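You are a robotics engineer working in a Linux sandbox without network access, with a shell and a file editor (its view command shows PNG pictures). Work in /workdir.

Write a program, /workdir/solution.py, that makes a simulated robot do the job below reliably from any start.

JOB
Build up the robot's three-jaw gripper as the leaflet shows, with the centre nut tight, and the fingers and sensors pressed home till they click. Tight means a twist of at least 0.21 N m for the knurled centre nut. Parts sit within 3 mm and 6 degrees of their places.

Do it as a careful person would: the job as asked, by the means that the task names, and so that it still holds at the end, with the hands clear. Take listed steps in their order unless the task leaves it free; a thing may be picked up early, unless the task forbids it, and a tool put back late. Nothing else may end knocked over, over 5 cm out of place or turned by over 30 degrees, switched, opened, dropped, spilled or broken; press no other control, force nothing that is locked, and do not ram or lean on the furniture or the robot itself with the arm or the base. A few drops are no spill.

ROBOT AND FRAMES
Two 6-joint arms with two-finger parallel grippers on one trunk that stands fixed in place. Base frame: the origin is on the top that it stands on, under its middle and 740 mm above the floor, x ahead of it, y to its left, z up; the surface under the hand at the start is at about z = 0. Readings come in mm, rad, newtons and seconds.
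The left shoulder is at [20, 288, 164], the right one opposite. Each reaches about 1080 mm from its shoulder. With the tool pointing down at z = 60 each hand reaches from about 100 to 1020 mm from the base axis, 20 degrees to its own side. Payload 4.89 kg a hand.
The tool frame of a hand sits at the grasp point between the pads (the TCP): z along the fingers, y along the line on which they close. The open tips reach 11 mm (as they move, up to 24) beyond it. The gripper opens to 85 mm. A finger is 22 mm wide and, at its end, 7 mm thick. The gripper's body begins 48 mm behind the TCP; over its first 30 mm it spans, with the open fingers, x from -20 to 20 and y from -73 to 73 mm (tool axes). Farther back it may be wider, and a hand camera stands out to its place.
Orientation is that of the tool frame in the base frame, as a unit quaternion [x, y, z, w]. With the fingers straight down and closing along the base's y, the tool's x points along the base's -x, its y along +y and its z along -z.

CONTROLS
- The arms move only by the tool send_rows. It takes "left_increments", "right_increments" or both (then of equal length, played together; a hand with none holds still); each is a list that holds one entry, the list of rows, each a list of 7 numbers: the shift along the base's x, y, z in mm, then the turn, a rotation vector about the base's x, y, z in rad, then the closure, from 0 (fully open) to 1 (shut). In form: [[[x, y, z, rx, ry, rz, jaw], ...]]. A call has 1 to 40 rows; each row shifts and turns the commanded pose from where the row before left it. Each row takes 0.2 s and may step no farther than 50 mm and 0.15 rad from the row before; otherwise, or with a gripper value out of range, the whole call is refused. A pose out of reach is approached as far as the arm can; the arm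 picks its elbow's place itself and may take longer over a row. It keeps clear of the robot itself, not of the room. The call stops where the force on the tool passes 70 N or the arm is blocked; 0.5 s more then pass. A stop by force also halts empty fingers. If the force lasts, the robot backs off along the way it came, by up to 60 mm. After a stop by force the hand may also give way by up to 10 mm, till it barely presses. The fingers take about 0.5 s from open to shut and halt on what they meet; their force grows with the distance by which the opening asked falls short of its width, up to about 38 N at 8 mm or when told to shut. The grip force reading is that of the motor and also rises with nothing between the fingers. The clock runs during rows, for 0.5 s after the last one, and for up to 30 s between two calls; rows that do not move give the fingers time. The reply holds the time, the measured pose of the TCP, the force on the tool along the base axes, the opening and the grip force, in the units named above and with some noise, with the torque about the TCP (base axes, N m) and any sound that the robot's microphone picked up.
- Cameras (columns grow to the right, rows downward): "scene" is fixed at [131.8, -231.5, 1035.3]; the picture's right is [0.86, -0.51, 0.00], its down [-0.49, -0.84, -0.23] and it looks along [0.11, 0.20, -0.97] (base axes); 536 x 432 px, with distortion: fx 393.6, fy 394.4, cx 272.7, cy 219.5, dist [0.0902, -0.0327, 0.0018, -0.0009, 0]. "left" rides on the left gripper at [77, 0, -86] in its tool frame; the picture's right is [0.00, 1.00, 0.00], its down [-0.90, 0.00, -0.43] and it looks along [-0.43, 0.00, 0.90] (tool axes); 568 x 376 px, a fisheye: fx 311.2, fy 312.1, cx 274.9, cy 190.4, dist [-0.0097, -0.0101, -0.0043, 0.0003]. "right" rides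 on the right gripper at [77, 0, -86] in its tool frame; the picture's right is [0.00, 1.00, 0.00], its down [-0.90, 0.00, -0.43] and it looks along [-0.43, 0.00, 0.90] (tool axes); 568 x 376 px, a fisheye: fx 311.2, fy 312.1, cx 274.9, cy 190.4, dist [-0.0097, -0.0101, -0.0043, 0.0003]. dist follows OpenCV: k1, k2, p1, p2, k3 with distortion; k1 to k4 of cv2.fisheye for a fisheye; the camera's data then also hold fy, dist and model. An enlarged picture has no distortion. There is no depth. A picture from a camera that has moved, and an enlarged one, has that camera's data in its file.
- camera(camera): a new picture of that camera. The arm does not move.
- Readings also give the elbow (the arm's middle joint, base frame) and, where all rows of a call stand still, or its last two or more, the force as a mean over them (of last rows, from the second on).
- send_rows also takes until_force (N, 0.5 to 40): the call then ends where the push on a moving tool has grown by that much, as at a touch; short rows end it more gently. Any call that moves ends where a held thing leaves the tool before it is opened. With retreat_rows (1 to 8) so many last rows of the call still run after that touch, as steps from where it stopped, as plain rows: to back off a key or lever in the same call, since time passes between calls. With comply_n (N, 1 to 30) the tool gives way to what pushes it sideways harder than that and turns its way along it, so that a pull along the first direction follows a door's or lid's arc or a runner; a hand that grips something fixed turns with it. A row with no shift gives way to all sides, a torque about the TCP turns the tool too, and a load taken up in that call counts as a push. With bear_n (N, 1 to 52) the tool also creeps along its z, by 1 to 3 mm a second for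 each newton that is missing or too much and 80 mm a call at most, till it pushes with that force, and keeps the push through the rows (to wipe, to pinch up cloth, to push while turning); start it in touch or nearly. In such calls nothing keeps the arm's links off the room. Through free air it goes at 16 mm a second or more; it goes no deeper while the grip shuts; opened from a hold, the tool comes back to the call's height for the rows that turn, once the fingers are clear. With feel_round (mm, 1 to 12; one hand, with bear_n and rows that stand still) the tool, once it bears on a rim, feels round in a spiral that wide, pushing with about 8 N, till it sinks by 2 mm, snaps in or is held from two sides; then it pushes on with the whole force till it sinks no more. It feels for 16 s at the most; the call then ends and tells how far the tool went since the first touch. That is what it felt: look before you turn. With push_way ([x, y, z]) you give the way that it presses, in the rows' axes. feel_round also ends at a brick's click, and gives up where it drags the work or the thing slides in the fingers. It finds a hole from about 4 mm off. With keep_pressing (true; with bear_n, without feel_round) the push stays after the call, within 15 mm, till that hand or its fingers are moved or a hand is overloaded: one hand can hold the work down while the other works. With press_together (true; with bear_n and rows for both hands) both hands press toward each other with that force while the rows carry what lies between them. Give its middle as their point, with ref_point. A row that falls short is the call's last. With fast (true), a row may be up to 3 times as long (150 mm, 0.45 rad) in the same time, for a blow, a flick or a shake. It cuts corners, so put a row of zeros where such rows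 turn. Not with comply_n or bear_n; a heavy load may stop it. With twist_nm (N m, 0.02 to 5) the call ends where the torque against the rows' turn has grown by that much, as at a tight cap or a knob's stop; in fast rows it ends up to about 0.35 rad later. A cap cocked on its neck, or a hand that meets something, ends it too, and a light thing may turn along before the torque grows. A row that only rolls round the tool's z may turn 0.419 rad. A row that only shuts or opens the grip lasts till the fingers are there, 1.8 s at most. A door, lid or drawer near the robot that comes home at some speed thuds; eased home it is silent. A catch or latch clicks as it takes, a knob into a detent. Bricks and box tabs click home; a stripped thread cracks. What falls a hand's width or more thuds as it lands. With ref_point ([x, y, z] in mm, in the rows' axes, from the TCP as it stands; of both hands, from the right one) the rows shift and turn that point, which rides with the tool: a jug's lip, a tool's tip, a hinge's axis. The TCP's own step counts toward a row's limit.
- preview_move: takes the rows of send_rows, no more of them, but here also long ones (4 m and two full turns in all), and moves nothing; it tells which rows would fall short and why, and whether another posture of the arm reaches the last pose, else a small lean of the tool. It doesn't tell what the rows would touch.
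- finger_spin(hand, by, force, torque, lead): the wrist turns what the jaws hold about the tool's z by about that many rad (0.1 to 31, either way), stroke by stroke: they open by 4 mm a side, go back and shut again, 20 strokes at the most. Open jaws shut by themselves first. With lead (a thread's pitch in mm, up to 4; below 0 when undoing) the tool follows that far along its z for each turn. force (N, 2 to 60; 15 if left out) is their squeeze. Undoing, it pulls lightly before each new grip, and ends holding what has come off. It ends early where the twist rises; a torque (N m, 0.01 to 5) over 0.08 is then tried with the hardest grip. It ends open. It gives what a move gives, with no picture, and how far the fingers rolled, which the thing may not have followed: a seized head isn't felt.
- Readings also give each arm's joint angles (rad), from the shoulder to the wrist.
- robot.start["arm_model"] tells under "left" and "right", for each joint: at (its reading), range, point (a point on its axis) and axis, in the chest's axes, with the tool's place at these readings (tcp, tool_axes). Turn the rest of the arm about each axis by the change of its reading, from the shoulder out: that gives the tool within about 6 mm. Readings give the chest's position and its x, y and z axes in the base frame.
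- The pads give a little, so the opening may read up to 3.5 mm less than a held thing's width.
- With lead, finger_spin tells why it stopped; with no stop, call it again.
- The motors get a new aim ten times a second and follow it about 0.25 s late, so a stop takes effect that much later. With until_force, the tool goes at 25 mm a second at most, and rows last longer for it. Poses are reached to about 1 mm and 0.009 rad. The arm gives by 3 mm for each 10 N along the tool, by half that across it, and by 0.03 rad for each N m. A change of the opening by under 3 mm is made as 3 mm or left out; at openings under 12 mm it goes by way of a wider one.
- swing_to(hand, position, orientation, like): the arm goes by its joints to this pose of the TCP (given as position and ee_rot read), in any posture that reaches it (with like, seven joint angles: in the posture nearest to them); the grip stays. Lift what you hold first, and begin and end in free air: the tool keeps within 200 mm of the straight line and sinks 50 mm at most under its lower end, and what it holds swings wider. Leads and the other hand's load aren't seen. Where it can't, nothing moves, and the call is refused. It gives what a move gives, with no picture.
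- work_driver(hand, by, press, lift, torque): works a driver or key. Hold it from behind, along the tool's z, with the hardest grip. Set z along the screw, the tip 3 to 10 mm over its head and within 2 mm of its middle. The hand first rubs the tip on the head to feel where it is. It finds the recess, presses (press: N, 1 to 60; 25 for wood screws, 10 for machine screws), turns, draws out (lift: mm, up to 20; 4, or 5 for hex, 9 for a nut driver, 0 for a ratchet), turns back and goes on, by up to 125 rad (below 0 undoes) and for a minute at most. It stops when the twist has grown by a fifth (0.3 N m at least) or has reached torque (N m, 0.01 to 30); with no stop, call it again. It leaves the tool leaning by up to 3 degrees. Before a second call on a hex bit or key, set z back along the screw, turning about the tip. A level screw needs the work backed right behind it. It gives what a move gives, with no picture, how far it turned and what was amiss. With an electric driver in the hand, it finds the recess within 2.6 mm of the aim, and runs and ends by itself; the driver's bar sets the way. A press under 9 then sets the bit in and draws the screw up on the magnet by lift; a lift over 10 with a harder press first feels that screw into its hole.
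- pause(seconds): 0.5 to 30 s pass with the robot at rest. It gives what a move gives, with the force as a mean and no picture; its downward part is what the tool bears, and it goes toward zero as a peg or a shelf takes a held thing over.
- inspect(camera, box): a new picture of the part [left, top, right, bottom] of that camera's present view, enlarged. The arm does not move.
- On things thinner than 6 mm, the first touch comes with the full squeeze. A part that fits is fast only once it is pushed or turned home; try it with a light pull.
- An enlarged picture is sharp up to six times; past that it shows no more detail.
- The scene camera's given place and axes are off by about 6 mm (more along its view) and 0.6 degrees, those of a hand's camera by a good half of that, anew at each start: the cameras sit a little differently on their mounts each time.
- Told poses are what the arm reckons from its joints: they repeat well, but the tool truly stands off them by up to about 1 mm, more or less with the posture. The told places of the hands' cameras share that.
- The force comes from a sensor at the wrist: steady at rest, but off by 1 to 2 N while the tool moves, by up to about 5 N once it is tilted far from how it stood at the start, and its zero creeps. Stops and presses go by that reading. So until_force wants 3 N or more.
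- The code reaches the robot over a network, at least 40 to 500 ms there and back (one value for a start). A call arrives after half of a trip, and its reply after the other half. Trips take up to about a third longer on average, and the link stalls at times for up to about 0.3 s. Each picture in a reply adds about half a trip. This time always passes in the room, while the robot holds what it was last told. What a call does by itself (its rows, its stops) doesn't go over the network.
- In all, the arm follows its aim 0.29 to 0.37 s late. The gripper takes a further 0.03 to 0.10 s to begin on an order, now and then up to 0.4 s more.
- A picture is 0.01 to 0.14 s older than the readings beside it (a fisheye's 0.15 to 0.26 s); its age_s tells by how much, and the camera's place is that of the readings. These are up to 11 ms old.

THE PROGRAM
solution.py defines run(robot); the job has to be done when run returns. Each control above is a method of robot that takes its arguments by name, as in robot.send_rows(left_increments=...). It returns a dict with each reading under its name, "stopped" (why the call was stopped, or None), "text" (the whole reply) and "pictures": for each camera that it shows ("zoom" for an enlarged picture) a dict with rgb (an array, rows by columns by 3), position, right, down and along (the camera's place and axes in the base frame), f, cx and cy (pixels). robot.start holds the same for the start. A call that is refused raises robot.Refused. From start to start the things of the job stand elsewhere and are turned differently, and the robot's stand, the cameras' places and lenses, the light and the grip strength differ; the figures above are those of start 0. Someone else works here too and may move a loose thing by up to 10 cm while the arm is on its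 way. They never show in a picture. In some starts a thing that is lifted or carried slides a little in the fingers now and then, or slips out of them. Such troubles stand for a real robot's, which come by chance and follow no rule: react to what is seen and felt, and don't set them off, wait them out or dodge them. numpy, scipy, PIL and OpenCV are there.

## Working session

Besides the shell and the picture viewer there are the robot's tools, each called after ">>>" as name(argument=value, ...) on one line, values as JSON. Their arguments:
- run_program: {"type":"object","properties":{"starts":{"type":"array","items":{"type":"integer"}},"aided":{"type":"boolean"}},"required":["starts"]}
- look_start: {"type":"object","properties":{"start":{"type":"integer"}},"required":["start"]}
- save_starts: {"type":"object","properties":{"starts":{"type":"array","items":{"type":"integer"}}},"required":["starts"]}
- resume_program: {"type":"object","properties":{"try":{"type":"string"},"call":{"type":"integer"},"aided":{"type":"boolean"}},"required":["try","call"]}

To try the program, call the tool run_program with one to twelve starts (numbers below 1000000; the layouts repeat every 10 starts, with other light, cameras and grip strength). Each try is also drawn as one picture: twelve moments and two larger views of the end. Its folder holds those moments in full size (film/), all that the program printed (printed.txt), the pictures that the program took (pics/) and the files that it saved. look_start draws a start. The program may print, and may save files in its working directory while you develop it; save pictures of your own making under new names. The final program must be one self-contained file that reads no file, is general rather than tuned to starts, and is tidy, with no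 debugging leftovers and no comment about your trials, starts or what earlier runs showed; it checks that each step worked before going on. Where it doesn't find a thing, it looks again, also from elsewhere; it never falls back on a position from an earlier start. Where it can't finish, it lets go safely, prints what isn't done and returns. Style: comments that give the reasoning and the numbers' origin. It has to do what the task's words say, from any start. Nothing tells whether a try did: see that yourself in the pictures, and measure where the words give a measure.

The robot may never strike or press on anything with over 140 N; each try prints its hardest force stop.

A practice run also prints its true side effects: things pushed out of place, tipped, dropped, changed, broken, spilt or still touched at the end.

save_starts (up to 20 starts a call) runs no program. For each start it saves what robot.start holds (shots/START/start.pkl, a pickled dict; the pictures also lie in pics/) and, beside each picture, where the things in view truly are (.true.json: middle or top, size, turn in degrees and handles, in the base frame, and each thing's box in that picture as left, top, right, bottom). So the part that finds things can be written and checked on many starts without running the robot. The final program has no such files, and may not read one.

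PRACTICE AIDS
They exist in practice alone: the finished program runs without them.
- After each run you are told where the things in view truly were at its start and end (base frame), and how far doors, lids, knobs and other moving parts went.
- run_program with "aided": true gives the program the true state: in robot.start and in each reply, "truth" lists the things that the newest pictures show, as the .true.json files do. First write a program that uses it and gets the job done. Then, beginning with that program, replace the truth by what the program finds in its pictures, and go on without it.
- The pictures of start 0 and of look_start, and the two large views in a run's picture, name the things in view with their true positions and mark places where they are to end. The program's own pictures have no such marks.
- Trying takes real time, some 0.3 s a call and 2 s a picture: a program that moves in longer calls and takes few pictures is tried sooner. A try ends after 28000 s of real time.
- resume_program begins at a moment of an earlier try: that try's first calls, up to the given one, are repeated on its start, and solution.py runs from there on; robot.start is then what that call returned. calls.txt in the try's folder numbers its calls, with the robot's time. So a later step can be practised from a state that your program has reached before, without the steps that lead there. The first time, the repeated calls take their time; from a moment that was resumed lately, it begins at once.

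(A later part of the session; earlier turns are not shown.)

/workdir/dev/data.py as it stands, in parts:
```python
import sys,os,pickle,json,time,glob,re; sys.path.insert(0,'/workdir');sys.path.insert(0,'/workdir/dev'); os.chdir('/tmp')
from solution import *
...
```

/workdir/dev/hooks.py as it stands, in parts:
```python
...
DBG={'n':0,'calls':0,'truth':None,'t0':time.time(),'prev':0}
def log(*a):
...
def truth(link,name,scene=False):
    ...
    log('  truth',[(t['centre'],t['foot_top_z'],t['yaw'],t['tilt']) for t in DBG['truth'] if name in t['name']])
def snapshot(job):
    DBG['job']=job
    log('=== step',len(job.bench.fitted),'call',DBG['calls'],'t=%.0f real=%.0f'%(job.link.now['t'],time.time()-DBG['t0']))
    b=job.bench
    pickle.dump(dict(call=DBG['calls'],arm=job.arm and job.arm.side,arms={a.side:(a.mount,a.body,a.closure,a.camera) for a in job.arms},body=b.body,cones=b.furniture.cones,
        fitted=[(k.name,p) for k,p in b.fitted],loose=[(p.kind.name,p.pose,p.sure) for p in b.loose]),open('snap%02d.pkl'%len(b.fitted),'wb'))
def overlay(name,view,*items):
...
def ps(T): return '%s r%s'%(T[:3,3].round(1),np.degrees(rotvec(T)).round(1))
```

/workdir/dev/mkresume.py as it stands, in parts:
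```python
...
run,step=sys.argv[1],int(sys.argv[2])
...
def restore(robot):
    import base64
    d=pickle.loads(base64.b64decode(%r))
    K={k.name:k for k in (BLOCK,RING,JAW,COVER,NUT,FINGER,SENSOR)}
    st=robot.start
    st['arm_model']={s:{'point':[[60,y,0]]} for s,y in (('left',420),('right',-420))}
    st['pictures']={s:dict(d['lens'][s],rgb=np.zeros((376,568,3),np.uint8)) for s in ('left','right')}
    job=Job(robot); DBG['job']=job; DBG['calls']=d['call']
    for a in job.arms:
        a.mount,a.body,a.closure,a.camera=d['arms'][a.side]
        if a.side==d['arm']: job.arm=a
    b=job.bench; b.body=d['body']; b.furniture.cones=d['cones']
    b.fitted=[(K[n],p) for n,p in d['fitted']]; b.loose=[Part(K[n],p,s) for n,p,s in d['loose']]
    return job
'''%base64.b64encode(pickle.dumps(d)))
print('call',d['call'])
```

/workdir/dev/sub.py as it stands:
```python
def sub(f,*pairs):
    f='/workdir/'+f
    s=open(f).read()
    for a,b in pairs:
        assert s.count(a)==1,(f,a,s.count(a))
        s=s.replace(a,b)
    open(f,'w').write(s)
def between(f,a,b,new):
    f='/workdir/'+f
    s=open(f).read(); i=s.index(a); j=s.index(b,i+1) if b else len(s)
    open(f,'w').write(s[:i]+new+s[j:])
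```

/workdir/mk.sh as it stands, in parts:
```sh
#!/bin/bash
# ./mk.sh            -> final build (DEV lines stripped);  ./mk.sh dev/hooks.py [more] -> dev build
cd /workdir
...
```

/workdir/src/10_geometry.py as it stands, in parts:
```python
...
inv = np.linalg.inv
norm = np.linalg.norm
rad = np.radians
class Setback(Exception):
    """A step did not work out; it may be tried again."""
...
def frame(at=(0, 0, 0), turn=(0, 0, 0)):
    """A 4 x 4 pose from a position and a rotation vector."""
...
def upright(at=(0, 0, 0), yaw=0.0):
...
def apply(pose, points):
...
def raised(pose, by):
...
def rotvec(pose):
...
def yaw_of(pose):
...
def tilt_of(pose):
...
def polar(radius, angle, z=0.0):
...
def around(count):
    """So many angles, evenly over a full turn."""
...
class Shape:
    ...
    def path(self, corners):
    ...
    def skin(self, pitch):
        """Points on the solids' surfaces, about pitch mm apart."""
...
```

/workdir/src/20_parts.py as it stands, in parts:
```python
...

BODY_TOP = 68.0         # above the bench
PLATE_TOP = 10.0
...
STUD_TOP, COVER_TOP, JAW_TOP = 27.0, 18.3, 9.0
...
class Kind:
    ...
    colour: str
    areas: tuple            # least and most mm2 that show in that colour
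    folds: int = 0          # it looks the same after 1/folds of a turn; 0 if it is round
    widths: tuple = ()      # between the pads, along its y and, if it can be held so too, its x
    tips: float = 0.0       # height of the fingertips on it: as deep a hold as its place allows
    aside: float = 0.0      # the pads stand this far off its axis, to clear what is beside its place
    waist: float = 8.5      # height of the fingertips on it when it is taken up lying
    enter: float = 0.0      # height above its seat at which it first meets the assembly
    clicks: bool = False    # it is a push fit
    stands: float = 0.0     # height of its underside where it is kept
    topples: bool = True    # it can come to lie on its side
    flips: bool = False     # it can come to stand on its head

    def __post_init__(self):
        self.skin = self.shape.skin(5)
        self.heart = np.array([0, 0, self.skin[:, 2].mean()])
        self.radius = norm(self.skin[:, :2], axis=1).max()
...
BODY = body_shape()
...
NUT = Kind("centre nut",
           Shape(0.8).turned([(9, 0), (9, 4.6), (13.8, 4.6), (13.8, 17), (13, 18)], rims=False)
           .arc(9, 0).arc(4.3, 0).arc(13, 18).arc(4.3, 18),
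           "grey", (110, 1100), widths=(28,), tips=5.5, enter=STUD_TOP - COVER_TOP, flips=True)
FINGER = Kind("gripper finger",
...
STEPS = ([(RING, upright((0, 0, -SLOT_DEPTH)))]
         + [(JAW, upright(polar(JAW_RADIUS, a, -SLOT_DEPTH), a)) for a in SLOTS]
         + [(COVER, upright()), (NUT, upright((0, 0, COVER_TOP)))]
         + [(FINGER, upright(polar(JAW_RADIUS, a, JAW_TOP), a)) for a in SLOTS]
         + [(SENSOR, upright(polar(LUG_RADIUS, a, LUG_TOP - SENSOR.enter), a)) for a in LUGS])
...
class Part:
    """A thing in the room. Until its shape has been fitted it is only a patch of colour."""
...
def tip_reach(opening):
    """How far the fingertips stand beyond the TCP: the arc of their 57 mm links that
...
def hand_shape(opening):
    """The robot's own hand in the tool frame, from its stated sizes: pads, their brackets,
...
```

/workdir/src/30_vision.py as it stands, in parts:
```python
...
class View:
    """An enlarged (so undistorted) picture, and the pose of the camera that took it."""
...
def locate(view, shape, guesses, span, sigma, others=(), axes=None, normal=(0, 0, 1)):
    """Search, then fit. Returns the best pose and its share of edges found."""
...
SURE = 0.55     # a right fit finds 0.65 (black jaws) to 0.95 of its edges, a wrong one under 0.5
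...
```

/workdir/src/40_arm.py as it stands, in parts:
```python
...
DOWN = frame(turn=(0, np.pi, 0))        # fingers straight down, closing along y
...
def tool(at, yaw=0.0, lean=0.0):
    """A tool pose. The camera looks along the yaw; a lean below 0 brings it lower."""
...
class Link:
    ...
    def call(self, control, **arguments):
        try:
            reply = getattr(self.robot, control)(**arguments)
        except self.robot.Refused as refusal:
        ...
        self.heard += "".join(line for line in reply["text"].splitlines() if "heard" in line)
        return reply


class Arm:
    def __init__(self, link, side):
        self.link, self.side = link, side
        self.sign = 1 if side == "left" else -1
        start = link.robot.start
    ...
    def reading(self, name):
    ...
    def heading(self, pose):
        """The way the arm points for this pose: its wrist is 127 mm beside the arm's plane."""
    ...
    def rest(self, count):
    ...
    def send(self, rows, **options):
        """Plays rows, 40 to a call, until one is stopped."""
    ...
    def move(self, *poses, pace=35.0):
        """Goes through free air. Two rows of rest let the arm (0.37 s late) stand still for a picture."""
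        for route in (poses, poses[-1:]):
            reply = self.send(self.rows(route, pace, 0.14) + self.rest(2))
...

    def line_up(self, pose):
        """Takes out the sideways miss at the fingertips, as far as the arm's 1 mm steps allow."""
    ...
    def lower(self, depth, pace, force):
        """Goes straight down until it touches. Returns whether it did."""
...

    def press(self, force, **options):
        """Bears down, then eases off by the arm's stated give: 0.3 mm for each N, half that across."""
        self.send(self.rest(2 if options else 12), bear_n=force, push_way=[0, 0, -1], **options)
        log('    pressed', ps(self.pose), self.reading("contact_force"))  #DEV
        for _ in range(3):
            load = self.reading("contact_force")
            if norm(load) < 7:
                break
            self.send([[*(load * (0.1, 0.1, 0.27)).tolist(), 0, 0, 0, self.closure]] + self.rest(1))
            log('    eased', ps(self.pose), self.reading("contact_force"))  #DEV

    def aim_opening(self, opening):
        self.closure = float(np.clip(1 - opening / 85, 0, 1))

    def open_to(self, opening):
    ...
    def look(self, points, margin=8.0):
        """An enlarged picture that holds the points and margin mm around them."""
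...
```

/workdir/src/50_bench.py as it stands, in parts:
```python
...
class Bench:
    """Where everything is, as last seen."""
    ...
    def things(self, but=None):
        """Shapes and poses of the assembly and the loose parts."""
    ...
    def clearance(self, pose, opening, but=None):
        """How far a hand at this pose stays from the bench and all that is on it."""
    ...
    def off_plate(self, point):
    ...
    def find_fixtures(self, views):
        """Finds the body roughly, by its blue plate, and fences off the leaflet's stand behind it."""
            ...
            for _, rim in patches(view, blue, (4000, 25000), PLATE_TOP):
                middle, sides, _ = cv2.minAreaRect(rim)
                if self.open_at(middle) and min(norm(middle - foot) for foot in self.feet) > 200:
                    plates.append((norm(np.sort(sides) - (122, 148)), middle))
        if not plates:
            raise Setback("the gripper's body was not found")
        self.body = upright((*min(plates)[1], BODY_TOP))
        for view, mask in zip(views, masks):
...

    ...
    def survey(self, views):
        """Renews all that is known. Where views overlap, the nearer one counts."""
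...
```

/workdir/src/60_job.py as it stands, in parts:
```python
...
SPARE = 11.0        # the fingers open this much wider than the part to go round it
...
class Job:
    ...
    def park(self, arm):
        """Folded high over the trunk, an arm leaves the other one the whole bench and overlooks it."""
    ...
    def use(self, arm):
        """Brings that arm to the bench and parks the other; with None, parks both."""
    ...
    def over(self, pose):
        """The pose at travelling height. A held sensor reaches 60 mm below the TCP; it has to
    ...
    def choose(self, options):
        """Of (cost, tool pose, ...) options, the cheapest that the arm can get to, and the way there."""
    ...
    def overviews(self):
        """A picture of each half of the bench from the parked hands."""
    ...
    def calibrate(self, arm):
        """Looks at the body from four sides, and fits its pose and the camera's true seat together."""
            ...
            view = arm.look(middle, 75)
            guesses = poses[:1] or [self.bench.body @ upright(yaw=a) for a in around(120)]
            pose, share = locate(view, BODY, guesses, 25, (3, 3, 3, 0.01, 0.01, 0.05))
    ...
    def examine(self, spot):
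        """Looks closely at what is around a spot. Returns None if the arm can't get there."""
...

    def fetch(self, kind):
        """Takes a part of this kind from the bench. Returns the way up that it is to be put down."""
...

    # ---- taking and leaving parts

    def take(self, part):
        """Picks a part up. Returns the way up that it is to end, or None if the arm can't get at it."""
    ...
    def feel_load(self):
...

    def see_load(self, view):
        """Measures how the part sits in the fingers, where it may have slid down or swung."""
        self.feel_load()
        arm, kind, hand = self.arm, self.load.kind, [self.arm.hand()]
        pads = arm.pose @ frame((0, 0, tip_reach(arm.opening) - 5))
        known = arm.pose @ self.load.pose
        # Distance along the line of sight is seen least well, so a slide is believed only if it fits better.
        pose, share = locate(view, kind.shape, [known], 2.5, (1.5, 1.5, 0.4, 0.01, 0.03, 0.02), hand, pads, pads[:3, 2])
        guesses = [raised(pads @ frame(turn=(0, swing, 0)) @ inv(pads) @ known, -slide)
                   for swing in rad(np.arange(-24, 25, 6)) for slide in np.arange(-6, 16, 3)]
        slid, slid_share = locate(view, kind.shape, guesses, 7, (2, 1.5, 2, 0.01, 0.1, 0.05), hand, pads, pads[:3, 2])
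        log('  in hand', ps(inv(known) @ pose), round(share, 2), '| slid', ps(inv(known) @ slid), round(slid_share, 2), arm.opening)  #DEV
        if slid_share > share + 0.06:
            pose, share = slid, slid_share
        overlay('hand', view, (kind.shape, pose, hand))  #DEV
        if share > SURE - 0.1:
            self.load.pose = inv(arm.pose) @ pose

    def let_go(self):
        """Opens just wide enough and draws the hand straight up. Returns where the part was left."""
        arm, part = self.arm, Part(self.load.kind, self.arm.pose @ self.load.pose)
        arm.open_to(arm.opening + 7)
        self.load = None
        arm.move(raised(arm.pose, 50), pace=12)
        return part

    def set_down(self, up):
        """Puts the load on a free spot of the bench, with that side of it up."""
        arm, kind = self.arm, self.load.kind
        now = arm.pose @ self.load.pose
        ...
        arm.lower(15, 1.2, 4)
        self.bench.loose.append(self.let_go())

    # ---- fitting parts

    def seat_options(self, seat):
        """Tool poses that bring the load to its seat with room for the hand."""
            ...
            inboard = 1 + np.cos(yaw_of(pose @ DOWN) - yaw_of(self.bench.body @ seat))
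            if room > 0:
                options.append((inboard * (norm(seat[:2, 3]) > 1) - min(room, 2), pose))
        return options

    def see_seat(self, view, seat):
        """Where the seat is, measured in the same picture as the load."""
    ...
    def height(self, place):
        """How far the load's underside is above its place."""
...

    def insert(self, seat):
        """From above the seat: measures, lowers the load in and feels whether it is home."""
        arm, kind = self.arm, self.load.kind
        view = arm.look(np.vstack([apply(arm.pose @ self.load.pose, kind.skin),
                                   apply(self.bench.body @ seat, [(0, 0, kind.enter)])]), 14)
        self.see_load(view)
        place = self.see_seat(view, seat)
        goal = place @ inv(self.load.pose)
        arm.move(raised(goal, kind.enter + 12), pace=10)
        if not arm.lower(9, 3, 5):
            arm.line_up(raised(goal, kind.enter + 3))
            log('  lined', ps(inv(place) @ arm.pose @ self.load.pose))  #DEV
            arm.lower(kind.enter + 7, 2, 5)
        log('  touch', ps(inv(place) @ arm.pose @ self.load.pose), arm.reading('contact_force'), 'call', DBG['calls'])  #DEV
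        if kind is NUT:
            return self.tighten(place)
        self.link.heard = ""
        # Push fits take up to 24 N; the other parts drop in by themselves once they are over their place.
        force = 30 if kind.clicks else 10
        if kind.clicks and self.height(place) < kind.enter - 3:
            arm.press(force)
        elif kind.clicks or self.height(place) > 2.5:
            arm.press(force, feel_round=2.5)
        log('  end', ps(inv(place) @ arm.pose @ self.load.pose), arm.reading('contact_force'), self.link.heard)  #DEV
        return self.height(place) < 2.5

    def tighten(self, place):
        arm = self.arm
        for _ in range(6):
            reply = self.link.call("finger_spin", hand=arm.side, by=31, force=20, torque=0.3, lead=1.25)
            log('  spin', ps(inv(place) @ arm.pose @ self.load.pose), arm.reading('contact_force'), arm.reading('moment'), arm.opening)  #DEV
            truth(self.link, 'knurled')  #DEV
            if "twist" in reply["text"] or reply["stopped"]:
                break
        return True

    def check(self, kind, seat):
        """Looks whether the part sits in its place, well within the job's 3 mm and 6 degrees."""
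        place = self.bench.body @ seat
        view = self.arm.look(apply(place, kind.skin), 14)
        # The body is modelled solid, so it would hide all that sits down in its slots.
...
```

```bash
cd /workdir && python3 - <<'E'
import sys; sys.path.insert(0,'/workdir/dev')
from sub import *
sub('src/50_bench.py',
('''                middle, sides, _ = cv2.minAreaRect(rim)
''','''                middle, sides, angle = cv2.minAreaRect(rim)
'''),
('''                    plates.append((norm(np.sort(sides) - (122, 148)), middle))
''','''                    # The body's x lies along the plate's short side, one way or the other.
                    yaw = rad(angle + 90 * (sides[0] > sides[1]))
                    plates.append((norm(np.sort(sides) - (122, 148)), (*middle, BODY_TOP), yaw))
'''),
('self.body = upright((*min(plates)[1], BODY_TOP))','self.body = upright(*min(plates)[1:])'))
sub('src/60_job.py',
('[self.bench.body @ upright(yaw=a) for a in around(120)]','''[self.bench.body @ upright(yaw=a) for a in around(120) if abs(np.sin(a)) < 0.35]'''))
sub('src/40_arm.py',('for route in (poses, poses[-1:]):','for route in (poses, poses[-1:], poses[-1:]):'))
between('src/40_arm.py','    def press(self','    def aim_opening','''    def press(self, force, **options):
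        self.send(self.rest(2 if options else 6), bear_n=force, push_way=[0, 0, -1], **options)
        log('    pressed', force, self.pose[:3, 3], self.reading("contact_force"))  #DEV

    def ease(self):
        """Takes the strain off by the arm's stated give: 0.3 mm for each N, half that across."""
        for _ in range(3):
            load = self.reading("contact_force")
            if norm(load) < 7:
                break
            self.send([[*(load * (0.1, 0.1, 0.27)).tolist(), 0, 0, 0, self.closure]] + self.rest(1))

''')
between('src/60_job.py','    def fetch(self','    # ---- taking and leaving','''    def leads(self, kind):
        """Spots at which to look for a part: where one was last seen, where a new overview
        shows one, and then all round the assembly, which hides some of the bench."""
        bench = self.bench
        for renew in (False, True):
            if renew:
                bench.survey(self.overviews())
            likely = [part for part in bench.loose
                      if part.kind is kind or (renew and not part.sure and part.kind.colour == kind.colour)]
            likely.sort(key=lambda part: (part.kind is not kind, bench.off_plate(part.heart) < 0,
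                                          bench.off_plate(part.heart)))
            yield from [part.heart for part in likely]
        yield from apply(bench.body, [polar(110, a, PLATE_TOP - BODY_TOP) for a in around(6)])

    def fetch(self, kind):
        """Takes a part of this kind from the bench. Returns the way up that it is to be put down."""
        for spot in self.leads(kind):
            # An arm is cramped within about 330 mm of its own foot.
            for arm in sorted(self.arms, key=lambda arm: (norm(spot[:2] - arm.foot) < 330, arm is not self.arm,
                                                          -norm(spot[:2] - arm.foot))):
                self.use(arm)
                seen = self.examine(spot)
                if seen is None:
                    continue
                found = [part for part in seen if part.kind is kind and part.sure]
                if not found:
                    break
                up = self.take(min(found, key=lambda part: norm(part.heart - spot)))
                if up is not None:
                    return up
        raise Setback(f"no {kind.name} was found within reach")

''')
between('src/60_job.py','    def see_load(self','    def let_go','''    def see_load(self, view):
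        """Measures how the part sits in the fingers, where it may have slid down or swung."""
        self.feel_load()
        arm, kind, hand = self.arm, self.load.kind, [self.arm.hand()]
        pads = arm.pose @ frame((0, 0, tip_reach(arm.opening) - 5))
        known = arm.pose @ self.load.pose
        slid = [raised(pads @ frame(turn=(0, swing, 0)) @ inv(pads) @ known, -slide)
                for swing in rad(np.arange(-24, 25, 6)) for slide in np.arange(-6, 16, 3)]
        near, far = (locate(view, kind.shape, guesses, span, (2, 1.5, 2, 0.003, swing, 0.01), hand, pads, pads[:3, 2])
                     for guesses, span, swing in (([known], 2.5, 0.005), (slid, 7, 0.1)))
        pose, share = far if far[1] > near[1] + 0.06 else near
        overlay('hand', view, (kind.shape, pose, hand))  #DEV
        log('  in hand', ps(inv(known) @ near[0]), round(near[1], 2), '| slid', ps(inv(known) @ far[0]), round(far[1], 2), arm.opening)  #DEV
        if share < SURE - 0.1:
            return
        # The picture gives the distance along the line of sight to only about 4 mm. So on that
        # line the part is put where it was gripped or, if that won't do, straight below there.
        shift = (pose @ inv(known) @ pads - pads)[:3, 3]
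        shift -= pads[:3, 1] * (shift @ pads[:3, 1])
        sight = (pads[:3, 3] - view.eye) / norm(pads[:3, 3] - view.eye)
        for sigma in ((0.8, 0.8, 0.3), (0.6, 0.6, 8)):
            miss, slope = shift / sigma, sight / sigma
            along = -miss @ slope / (slope @ slope + 1 / 4 ** 2)
            if norm(miss + along * slope) < 2:
                break
        self.load.pose = inv(arm.pose) @ frame(along * sight) @ pose
        log('  slide', (pads[:3, :3].T @ (shift + along * sight)).round(1), 'swing', np.degrees(pads[:3, :3].T @ rotvec(pose @ inv(known))).round(1)); held_truth(self, known)  #DEV

''')
between('src/60_job.py','    def insert(self',None,'''    def insert(self, seat):
        """From above the seat: measures, lowers the load in and feels whether it is home."""
        arm, kind = self.arm, self.load.kind
        view = arm.look(np.vstack([apply(arm.pose @ self.load.pose, kind.skin),
                                   apply(self.bench.body @ seat, [(0, 0, kind.enter)])]), 14)
        self.see_load(view)
        place = self.see_seat(view, seat)
        goal = place @ inv(self.load.pose)
        if not self.held_well(goal):
            raise Setback(f"the {kind.name} has turned in the fingers")
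        self.link.heard = ""
        arm.move(raised(goal, kind.enter + 12), pace=10)
        if not arm.lower(9, 3, 5):
            arm.line_up(raised(goal, kind.enter + 3))
            arm.lower(kind.enter + 7, 2, 5)
        log('  touch', ps(inv(place) @ arm.pose @ self.load.pose), 'call', DBG['calls'])  #DEV
        if self.height(place) > kind.proud:
            arm.press(10, feel_round=2.5)
            log('  felt', ps(inv(place) @ arm.pose @ self.load.pose))  #DEV
        home = self.height(place) < kind.proud
        if kind.clicks:
            # Push fits take 6 to 24 N. The push grows by steps, as the pads slip at about 25 N.
            for force in (8, 12, 16, 20, 24, 30) if self.height(place) < kind.enter - 3 else ():
                if not self.link.clicked():
                    arm.press(force)
            home = self.link.clicked()
        arm.ease()
        log('  end', ps(inv(place) @ arm.pose @ self.load.pose), home)  #DEV
        if home and kind is NUT:
            self.tighten(place)
        return home

    def tighten(self, place):
        """Runs the nut down the M8 stud (1.25 mm pitch), then proves its twist with a stroke of its own."""
        arm = self.arm
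        self.load = None        # it stays on the stud from here on
        for _ in range(6):
            reply = self.link.call("finger_spin", hand=arm.side, by=31, force=20, torque=1.3 * TIGHT, lead=1.25)
            # The hand sinks by about 4 mm in a call; put back that high, it stays above the jaws' pins.
            width = NUT.widths[0]
            arm.aim_opening(width + SPARE)
            roll = np.clip(arm.roll(arm.pose), -2, 2)
            arm.move(tool(place[:3, 3] + (0, 0, NUT.tips + 3 + tip_reach(width)), arm.heading(arm.pose) + roll))
            truth(self.link, 'knurled')  #DEV
            if "stopped" in reply["text"]:
                arm.open_to(0)
                stopped = arm.send([[0, 0, 0, 0, 0, -0.02, 1]] * 30, twist_nm=1.2 * TIGHT)["stopped"]
                arm.open_to(width + SPARE)
                if "torque" in (stopped or ""):
                    return
        raise Setback("the centre nut does not come tight")

    def seated(self, kind, seat):
        """Looks whether such a part sits in that place, inside the job's 3 mm and 6 degrees.
        The camera looks at a slant, so a part that sits too high shows off to one side."""
        place = self.bench.body @ seat
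        view = self.arm.look(apply(place, kind.skin), 14)
        # The body is modelled without its slots; set 1.5 mm lower, it lets the tops of what is in them show.
        others = [(BODY, raised(self.bench.body, -1.5))] + self.bench.things()[1:] + [self.arm.hand()]
        pose, share = locate(view, kind.shape, [place], 3, (1, 1, 0.1, 0.01, 0.01, 0.03), others)
        log('  seated', ps(inv(place) @ pose), round(share, 2))  #DEV
        overlay('seated', view, (kind.shape, pose, others))  #DEV
        truth(self.link, kind.name)  #DEV
        error = inv(place) @ pose
        return share > SURE and norm(error[:3, 3]) < 2.7 and norm(rotvec(error)) < rad(5)

    def check(self, kind, seat):
        """Looks at a seat from where the hand is and, if in doubt, from two other sides."""
        if self.seated(kind, seat):
            return True
        above = self.over(tool((self.bench.body @ seat)[:3, 3]))
        for side in (-1, 1):
            yaw = yaw_of(self.bench.body @ seat) + np.pi + side * rad(60)
            route, _ = self.choose([(abs(more), tool(above[:3, 3], yaw + more)) for more in (-0.4, 0, 0.4)])
            if route:
                self.arm.aim_opening(60)
                self.arm.move(*route)
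                if self.seated(kind, seat):
                    return True
        return False

    def fit_part(self, kind, seat):
        up = self.fetch(kind)
        arm = self.arm
        route, _ = self.choose(self.seat_options(seat) if up[2] > 0.5 else [])
        if not route:
            self.set_down(up)
            raise Setback(f"the {kind.name} had to be put down for a better hold")
        turned = inv(self.bench.body) @ route[-1] @ self.load.pose
        for route in (route[:-1], [], []):
            arm.move(*route, raised(self.bench.body @ turned, kind.enter + 22) @ inv(self.load.pose))
            if self.insert(turned):
                break
        else:
            raise Setback(f"the {kind.name} does not go in")
        self.let_go()
        if not self.check(kind, seat):
            raise Setback(f"the {kind.name} does not show in its place")
        self.bench.fitted.append((kind, seat))

    def recover(self):
        """Gets the hand empty and up in free air."""
        if self.load and self.arm.opening < 2:
            self.load = None
        if self.load:
            self.set_down(np.array([0, 0, 1.0]))
        if self.arm:
            self.arm.move(self.over(self.arm.pose))

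    def prepare(self):
        self.use(None)
        for arm in self.arms:
            self.park(arm)
        views = self.overviews()
        self.bench.find_fixtures(views)
        for arm in self.arms:
            self.calibrate(arm)
        self.bench.survey([View(view.picture, arm.mount) for view, arm in zip(views, self.arms)])

    def attempt(self, step, *arguments):
        for again in range(6):
            try:
                if again:
                    self.recover()
                step(*arguments)
                return True
            except Setback as setback:
                print(f"Setback: {setback}")
                log('SETBACK', setback, 'call', DBG['calls']); truth(self.link, arguments[0].name if arguments else '', True); snapshot(self, 'back')  #DEV
        return False

    def withdraw(self):
        self.recover()
        self.use(None)


def run(robot):
    job = Job(robot)
    if job.attempt(job.prepare):
        for kind, seat in STEPS:
            snapshot(job)  #DEV
            if not job.attempt(job.fit_part, kind, seat):
                break
    if not job.attempt(job.withdraw):
        print("Not done: the hand could not be brought clear.")
    left = [kind.name for kind, _ in STEPS[len(job.bench.fitted):]]
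    print("Not done: " + ", ".join(left) if left else "The gripper is built up.")
''')
sub('src/60_job.py',
('''        """Opens just wide enough and draws the hand straight up. Returns where the part was left."""
        arm, part = self.arm, Part(self.load.kind, self.arm.pose @ self.load.pose)
        arm.open_to(arm.opening + 7)
        self.load = None
        arm.move(raised(arm.pose, 50), pace=12)
        return part
''','''        """Opens just wide enough and draws the hand straight up."""
        self.arm.open_to(self.arm.opening + 7)
        self.load = None
        self.arm.move(raised(self.arm.pose, 50), pace=12)
'''),
('''        self.bench.loose.append(self.let_go())
''','''        self.bench.loose.append(Part(kind, arm.pose @ self.load.pose))
        self.let_go()
'''),
('''    def seat_options(self, seat):''','''    def held_well(self, goal):
        """Whether the hand has room at this pose. The nut, to be spun, has to be on the tool's axis too."""
        if self.load.kind is NUT and (tilt_of(goal @ DOWN) > rad(3) or norm(self.load.pose[:2, 3]) > 2.5):
            return False
        return self.bench.clearance(raised(goal, 4), self.arm.opening + 7) > -1

    def seat_options(self, seat):'''),
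('            if room > 0:\n','            if room > 0 and self.held_well(pose):\n'))
sub('src/40_arm.py',('''        return reply


class Arm:''','''        return reply

    def clicked(self):
        return "snap" in self.heard or "click" in self.heard


class Arm:'''))
sub('src/20_parts.py',
('''    clicks: bool = False''','''    proud: float = 2.5      # if it comes to rest higher above its seat than this, it has missed it
    clicks: bool = False'''),
('enter=STUD_TOP - COVER_TOP, flips=True)','enter=STUD_TOP - COVER_TOP, proud=7.9, flips=True)'),
('BODY_TOP = 68.0 ','TIGHT = 0.21            # N m, as the job asks\nBODY_TOP = 68.0 '))
sub('dev/hooks.py',
('def snapshot(job):','''def held_truth(job,known):
    if 'truth' not in job.link.robot.start: return
    k=job.load.kind; T=job.arm.pose; c=(0,0,k.skin[:,2].max()/2); est=apply(T@job.load.pose,c)
    ts=[t for t in DBG['truth'] if k.name in t['name']]
    if not ts: return
    t=min(ts,key=lambda t:norm(t['centre']-est))
    log('  TRUE-known',(T[:3,:3].T@(t['centre']-apply(known,c))).round(1),'TRUE-est',(T[:3,:3].T@(t['centre']-est)).round(1),'tilt',t['tilt'])
def snapshot(job,tag=None):'''),
("    log('=== step'","    if not tag: log('=== step'"),
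("open('snap%02d.pkl'%len(b.fitted),'wb')","open('snap%02d.pkl'%(DBG['calls']+1000 if tag else len(b.fitted)),'wb')"),
("loose=[(p.kind.name","load=job.load and (job.load.kind.name,job.load.pose),loose=[(p.kind.name"))
sub('dev/mkresume.py',("    return job\n","    if d.get('load'): job.load=Part(K[d['load'][0]],d['load'][1])\n    return job\n"))
E
./mk.sh dev/hooks.py; cat > dev/t_yaw.py <<'E'
from data import *
for s in range(10,20):
    d=pickle.load(open(f'/workdir/runs/010_start{s}/survey.pkl','rb'))
    vs=[View(d[k],np.eye(4)) for k in ('left','right')]
    b=Bench([np.array([60,420.]),np.array([60,-420.])]); b.find_fixtures(vs); print(s,ps(b.body),end='; ')
print()
K=[k for k,_ in STEPS]
for run in ('011_start10','011_start12'):
    V=views(run); d=f'/workdir/runs/{run}'
    snap=pickle.load(open(d+'/snap01.pkl','rb'))
    sides=re.findall(r'(left|right) table',open(d+'/log.txt').read())
    calls=sorted(int(os.path.basename(f)[1:5]) for f in glob.glob(d+'/o*_seated.jpg'))
    for i,(c,side) in enumerate(zip(calls,sides)):
        mount,body,_,cam=snap['arms'][side]; v=View(V[c],mount); T=v.pose@inv(cam@mount); out=[]
        for j in (i,i+1)[:2-(i==10)]:
            k,seat=STEPS[j]; place=body@seat
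            others=[(BODY,raised(body,-1.5))]+[(a.shape,body@s) for a,s in STEPS[:j]]+[(hand_shape(K[i].widths[0]+9.5+13*(K[i] is NUT)),T)]
            p,s=locate(v,k.shape,[place],3,(1,1,.1,.01,.01,.03),others); out.append('%s %s %.2f'%(k.name,ps(inv(place)@p),s))
        print(' || neg '.join(out))
E
python3 dev/t_yaw.py | sed 's/  */ /g'
```

```text
10 [256.3 -46.4 68. ] r[ 0. 0. 179.5]; 11 [267.8 -47.8 68. ] r[ 0. 0. 179.8]; 12 [260.4 -5.7 68. ] r[ 0. 0. 179.6]; 13 [262.2 -58.6 68. ] r[0. 0. 0.1]; 14 [257.4 5.5 68. ] r[ 0. 0. 179.9]; 15 [264.7 -6.6 68. ] r[0. 0. 0.3]; 16 [251. 7.9 68. ] r[0. 0. 0.5]; 17 [261.5 7.3 68. ] r[0. 0. 0.2]; 18 [251.8 0.7 68. ] r[ 0. 0. 179.7]; 19 [253.3 4. 68. ] r[ 0. 0. 180.]; 
wedge ring [-0.5 -0.2 -0. ] r[0.4 0. 0. ] 0.76 || neg base jaw [ 4.1 2.1 -0. ] r[-0. -0.1 -0.1] 0.26
base jaw [ 0.3 0.1 -0. ] r[-0.2 0.4 -0.1] 0.78 || neg base jaw [0. 0. 0.] r[0. 0. 0.] 0.00
base jaw [ 0.9 -0.6 0. ] r[-0.3 0.1 -0.3] 0.83 || neg base jaw [-0. 0. 0.] r[0. 0. 0.] 0.00
base jaw [ 0.9 -0.4 0. ] r[-0.4 0.1 -0.1] 0.83 || neg slotted cover [ 0.8 -0.4 -0. ] r[ 0. -0.1 2.2] 0.36
slotted cover [ 0.1 0. -0. ] r[ 0.2 -0. 0.2] 0.82 || neg centre nut [-1.8 -0.6 -0. ] r[ 0. -0. 0.] 0.18
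centre nut [ 0.1 -0.1 -0. ] r[ 0.1 0.3 -0. ] 0.84 || neg gripper finger [-5.6 1.6 0. ] r[ 0.1 0.1 -0. ] 0.15
gripper finger [ 0.2 -0.1 0. ] r[ 0.1 0. -0. ] 0.84 || neg gripper finger [0. 0. 0.] r[ 0. 0. -0.] 0.00
gripper finger [ 0.9 -0.2 0. ] r[ 0.1 -0.2 -0. ] 0.86 || neg gripper finger [-0. 0. 0.] r[0. 0. 0.] 0.00
gripper finger [ 0.8 -0.1 0. ] r[-0.1 -0.1 -0. ] 0.88 || neg jaw sensor [0. 0. 0.] r[0. 0. 0.] 0.00
jaw sensor [ 0.5 0.3 -0. ] r[-0.1 -0. 0. ] 0.94 || neg jaw sensor [ 0. -0. 0.] r[ 0. 0. -0.] 0.00
jaw sensor [ 0.3 0. -0. ] r[-0. -0.1 0. ] 0.95
wedge ring [-0.3 0.4 -0.1] r[0. 0.1 0. ] 0.80 || neg base jaw [-3.6 -0.2 -0. ] r[ 0. -0. -0.1] 0.29
base jaw [-1.2 -0.3 -0. ] r[0.1 0.3 0.5] 0.71 || neg base jaw [-0. 0. 0.] r[ 0. 0. -0.] 0.00
base jaw [0.8 0.1 0. ] r[-0.2 -0.2 -0.4] 0.74 || neg base jaw [0. 0. 0.] r[ 0. 0. -0.] 0.00
base jaw [ 0.7 -0.5 0. ] r[ 0.1 -0.1 0.7] 0.78 || neg slotted cover [-0.2 -0. 0. ] r[-0.2 -0.1 2.2] 0.41
slotted cover [ 0.2 -0.2 -0.1] r[0.2 0.1 0.2] 0.86 || neg centre nut [-1.5 -0.9 0. ] r[0. 0. 0.] 0.15
centre nut [-0.1 0.1 -0. ] r[ 0.2 0.2 -0. ] 0.83 || neg gripper finger [-0.7 -0.7 -0. ] r[-0. -0. -0.] 0.15
gripper finger [-0.9 -0.2 0. ] r[ 0.1 -0.2 -0. ] 0.84 || neg gripper finger [-0. 0. 0.] r[ 0. 0. -0.] 0.00
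gripper finger [0.7 0.2 0. ] r[-0. -0. -0.] 0.89 || neg gripper finger [-0. -0. 0.] r[0. 0. 0.] 0.00
gripper finger [ 0.1 -0.2 0. ] r[-0. -0. -0.] 0.90 || neg jaw sensor [0. 0. 0.] r[0. 0. 0.] 0.00
jaw sensor [0.3 0.3 0. ] r[-0. -0.2 -0. ] 0.95 || neg jaw sensor [0. 0. 0.] r[0. 0. 0.] 0.00
jaw sensor [ 0.1 0.2 -0. ] r[-0. -0. 0.] 0.93
```

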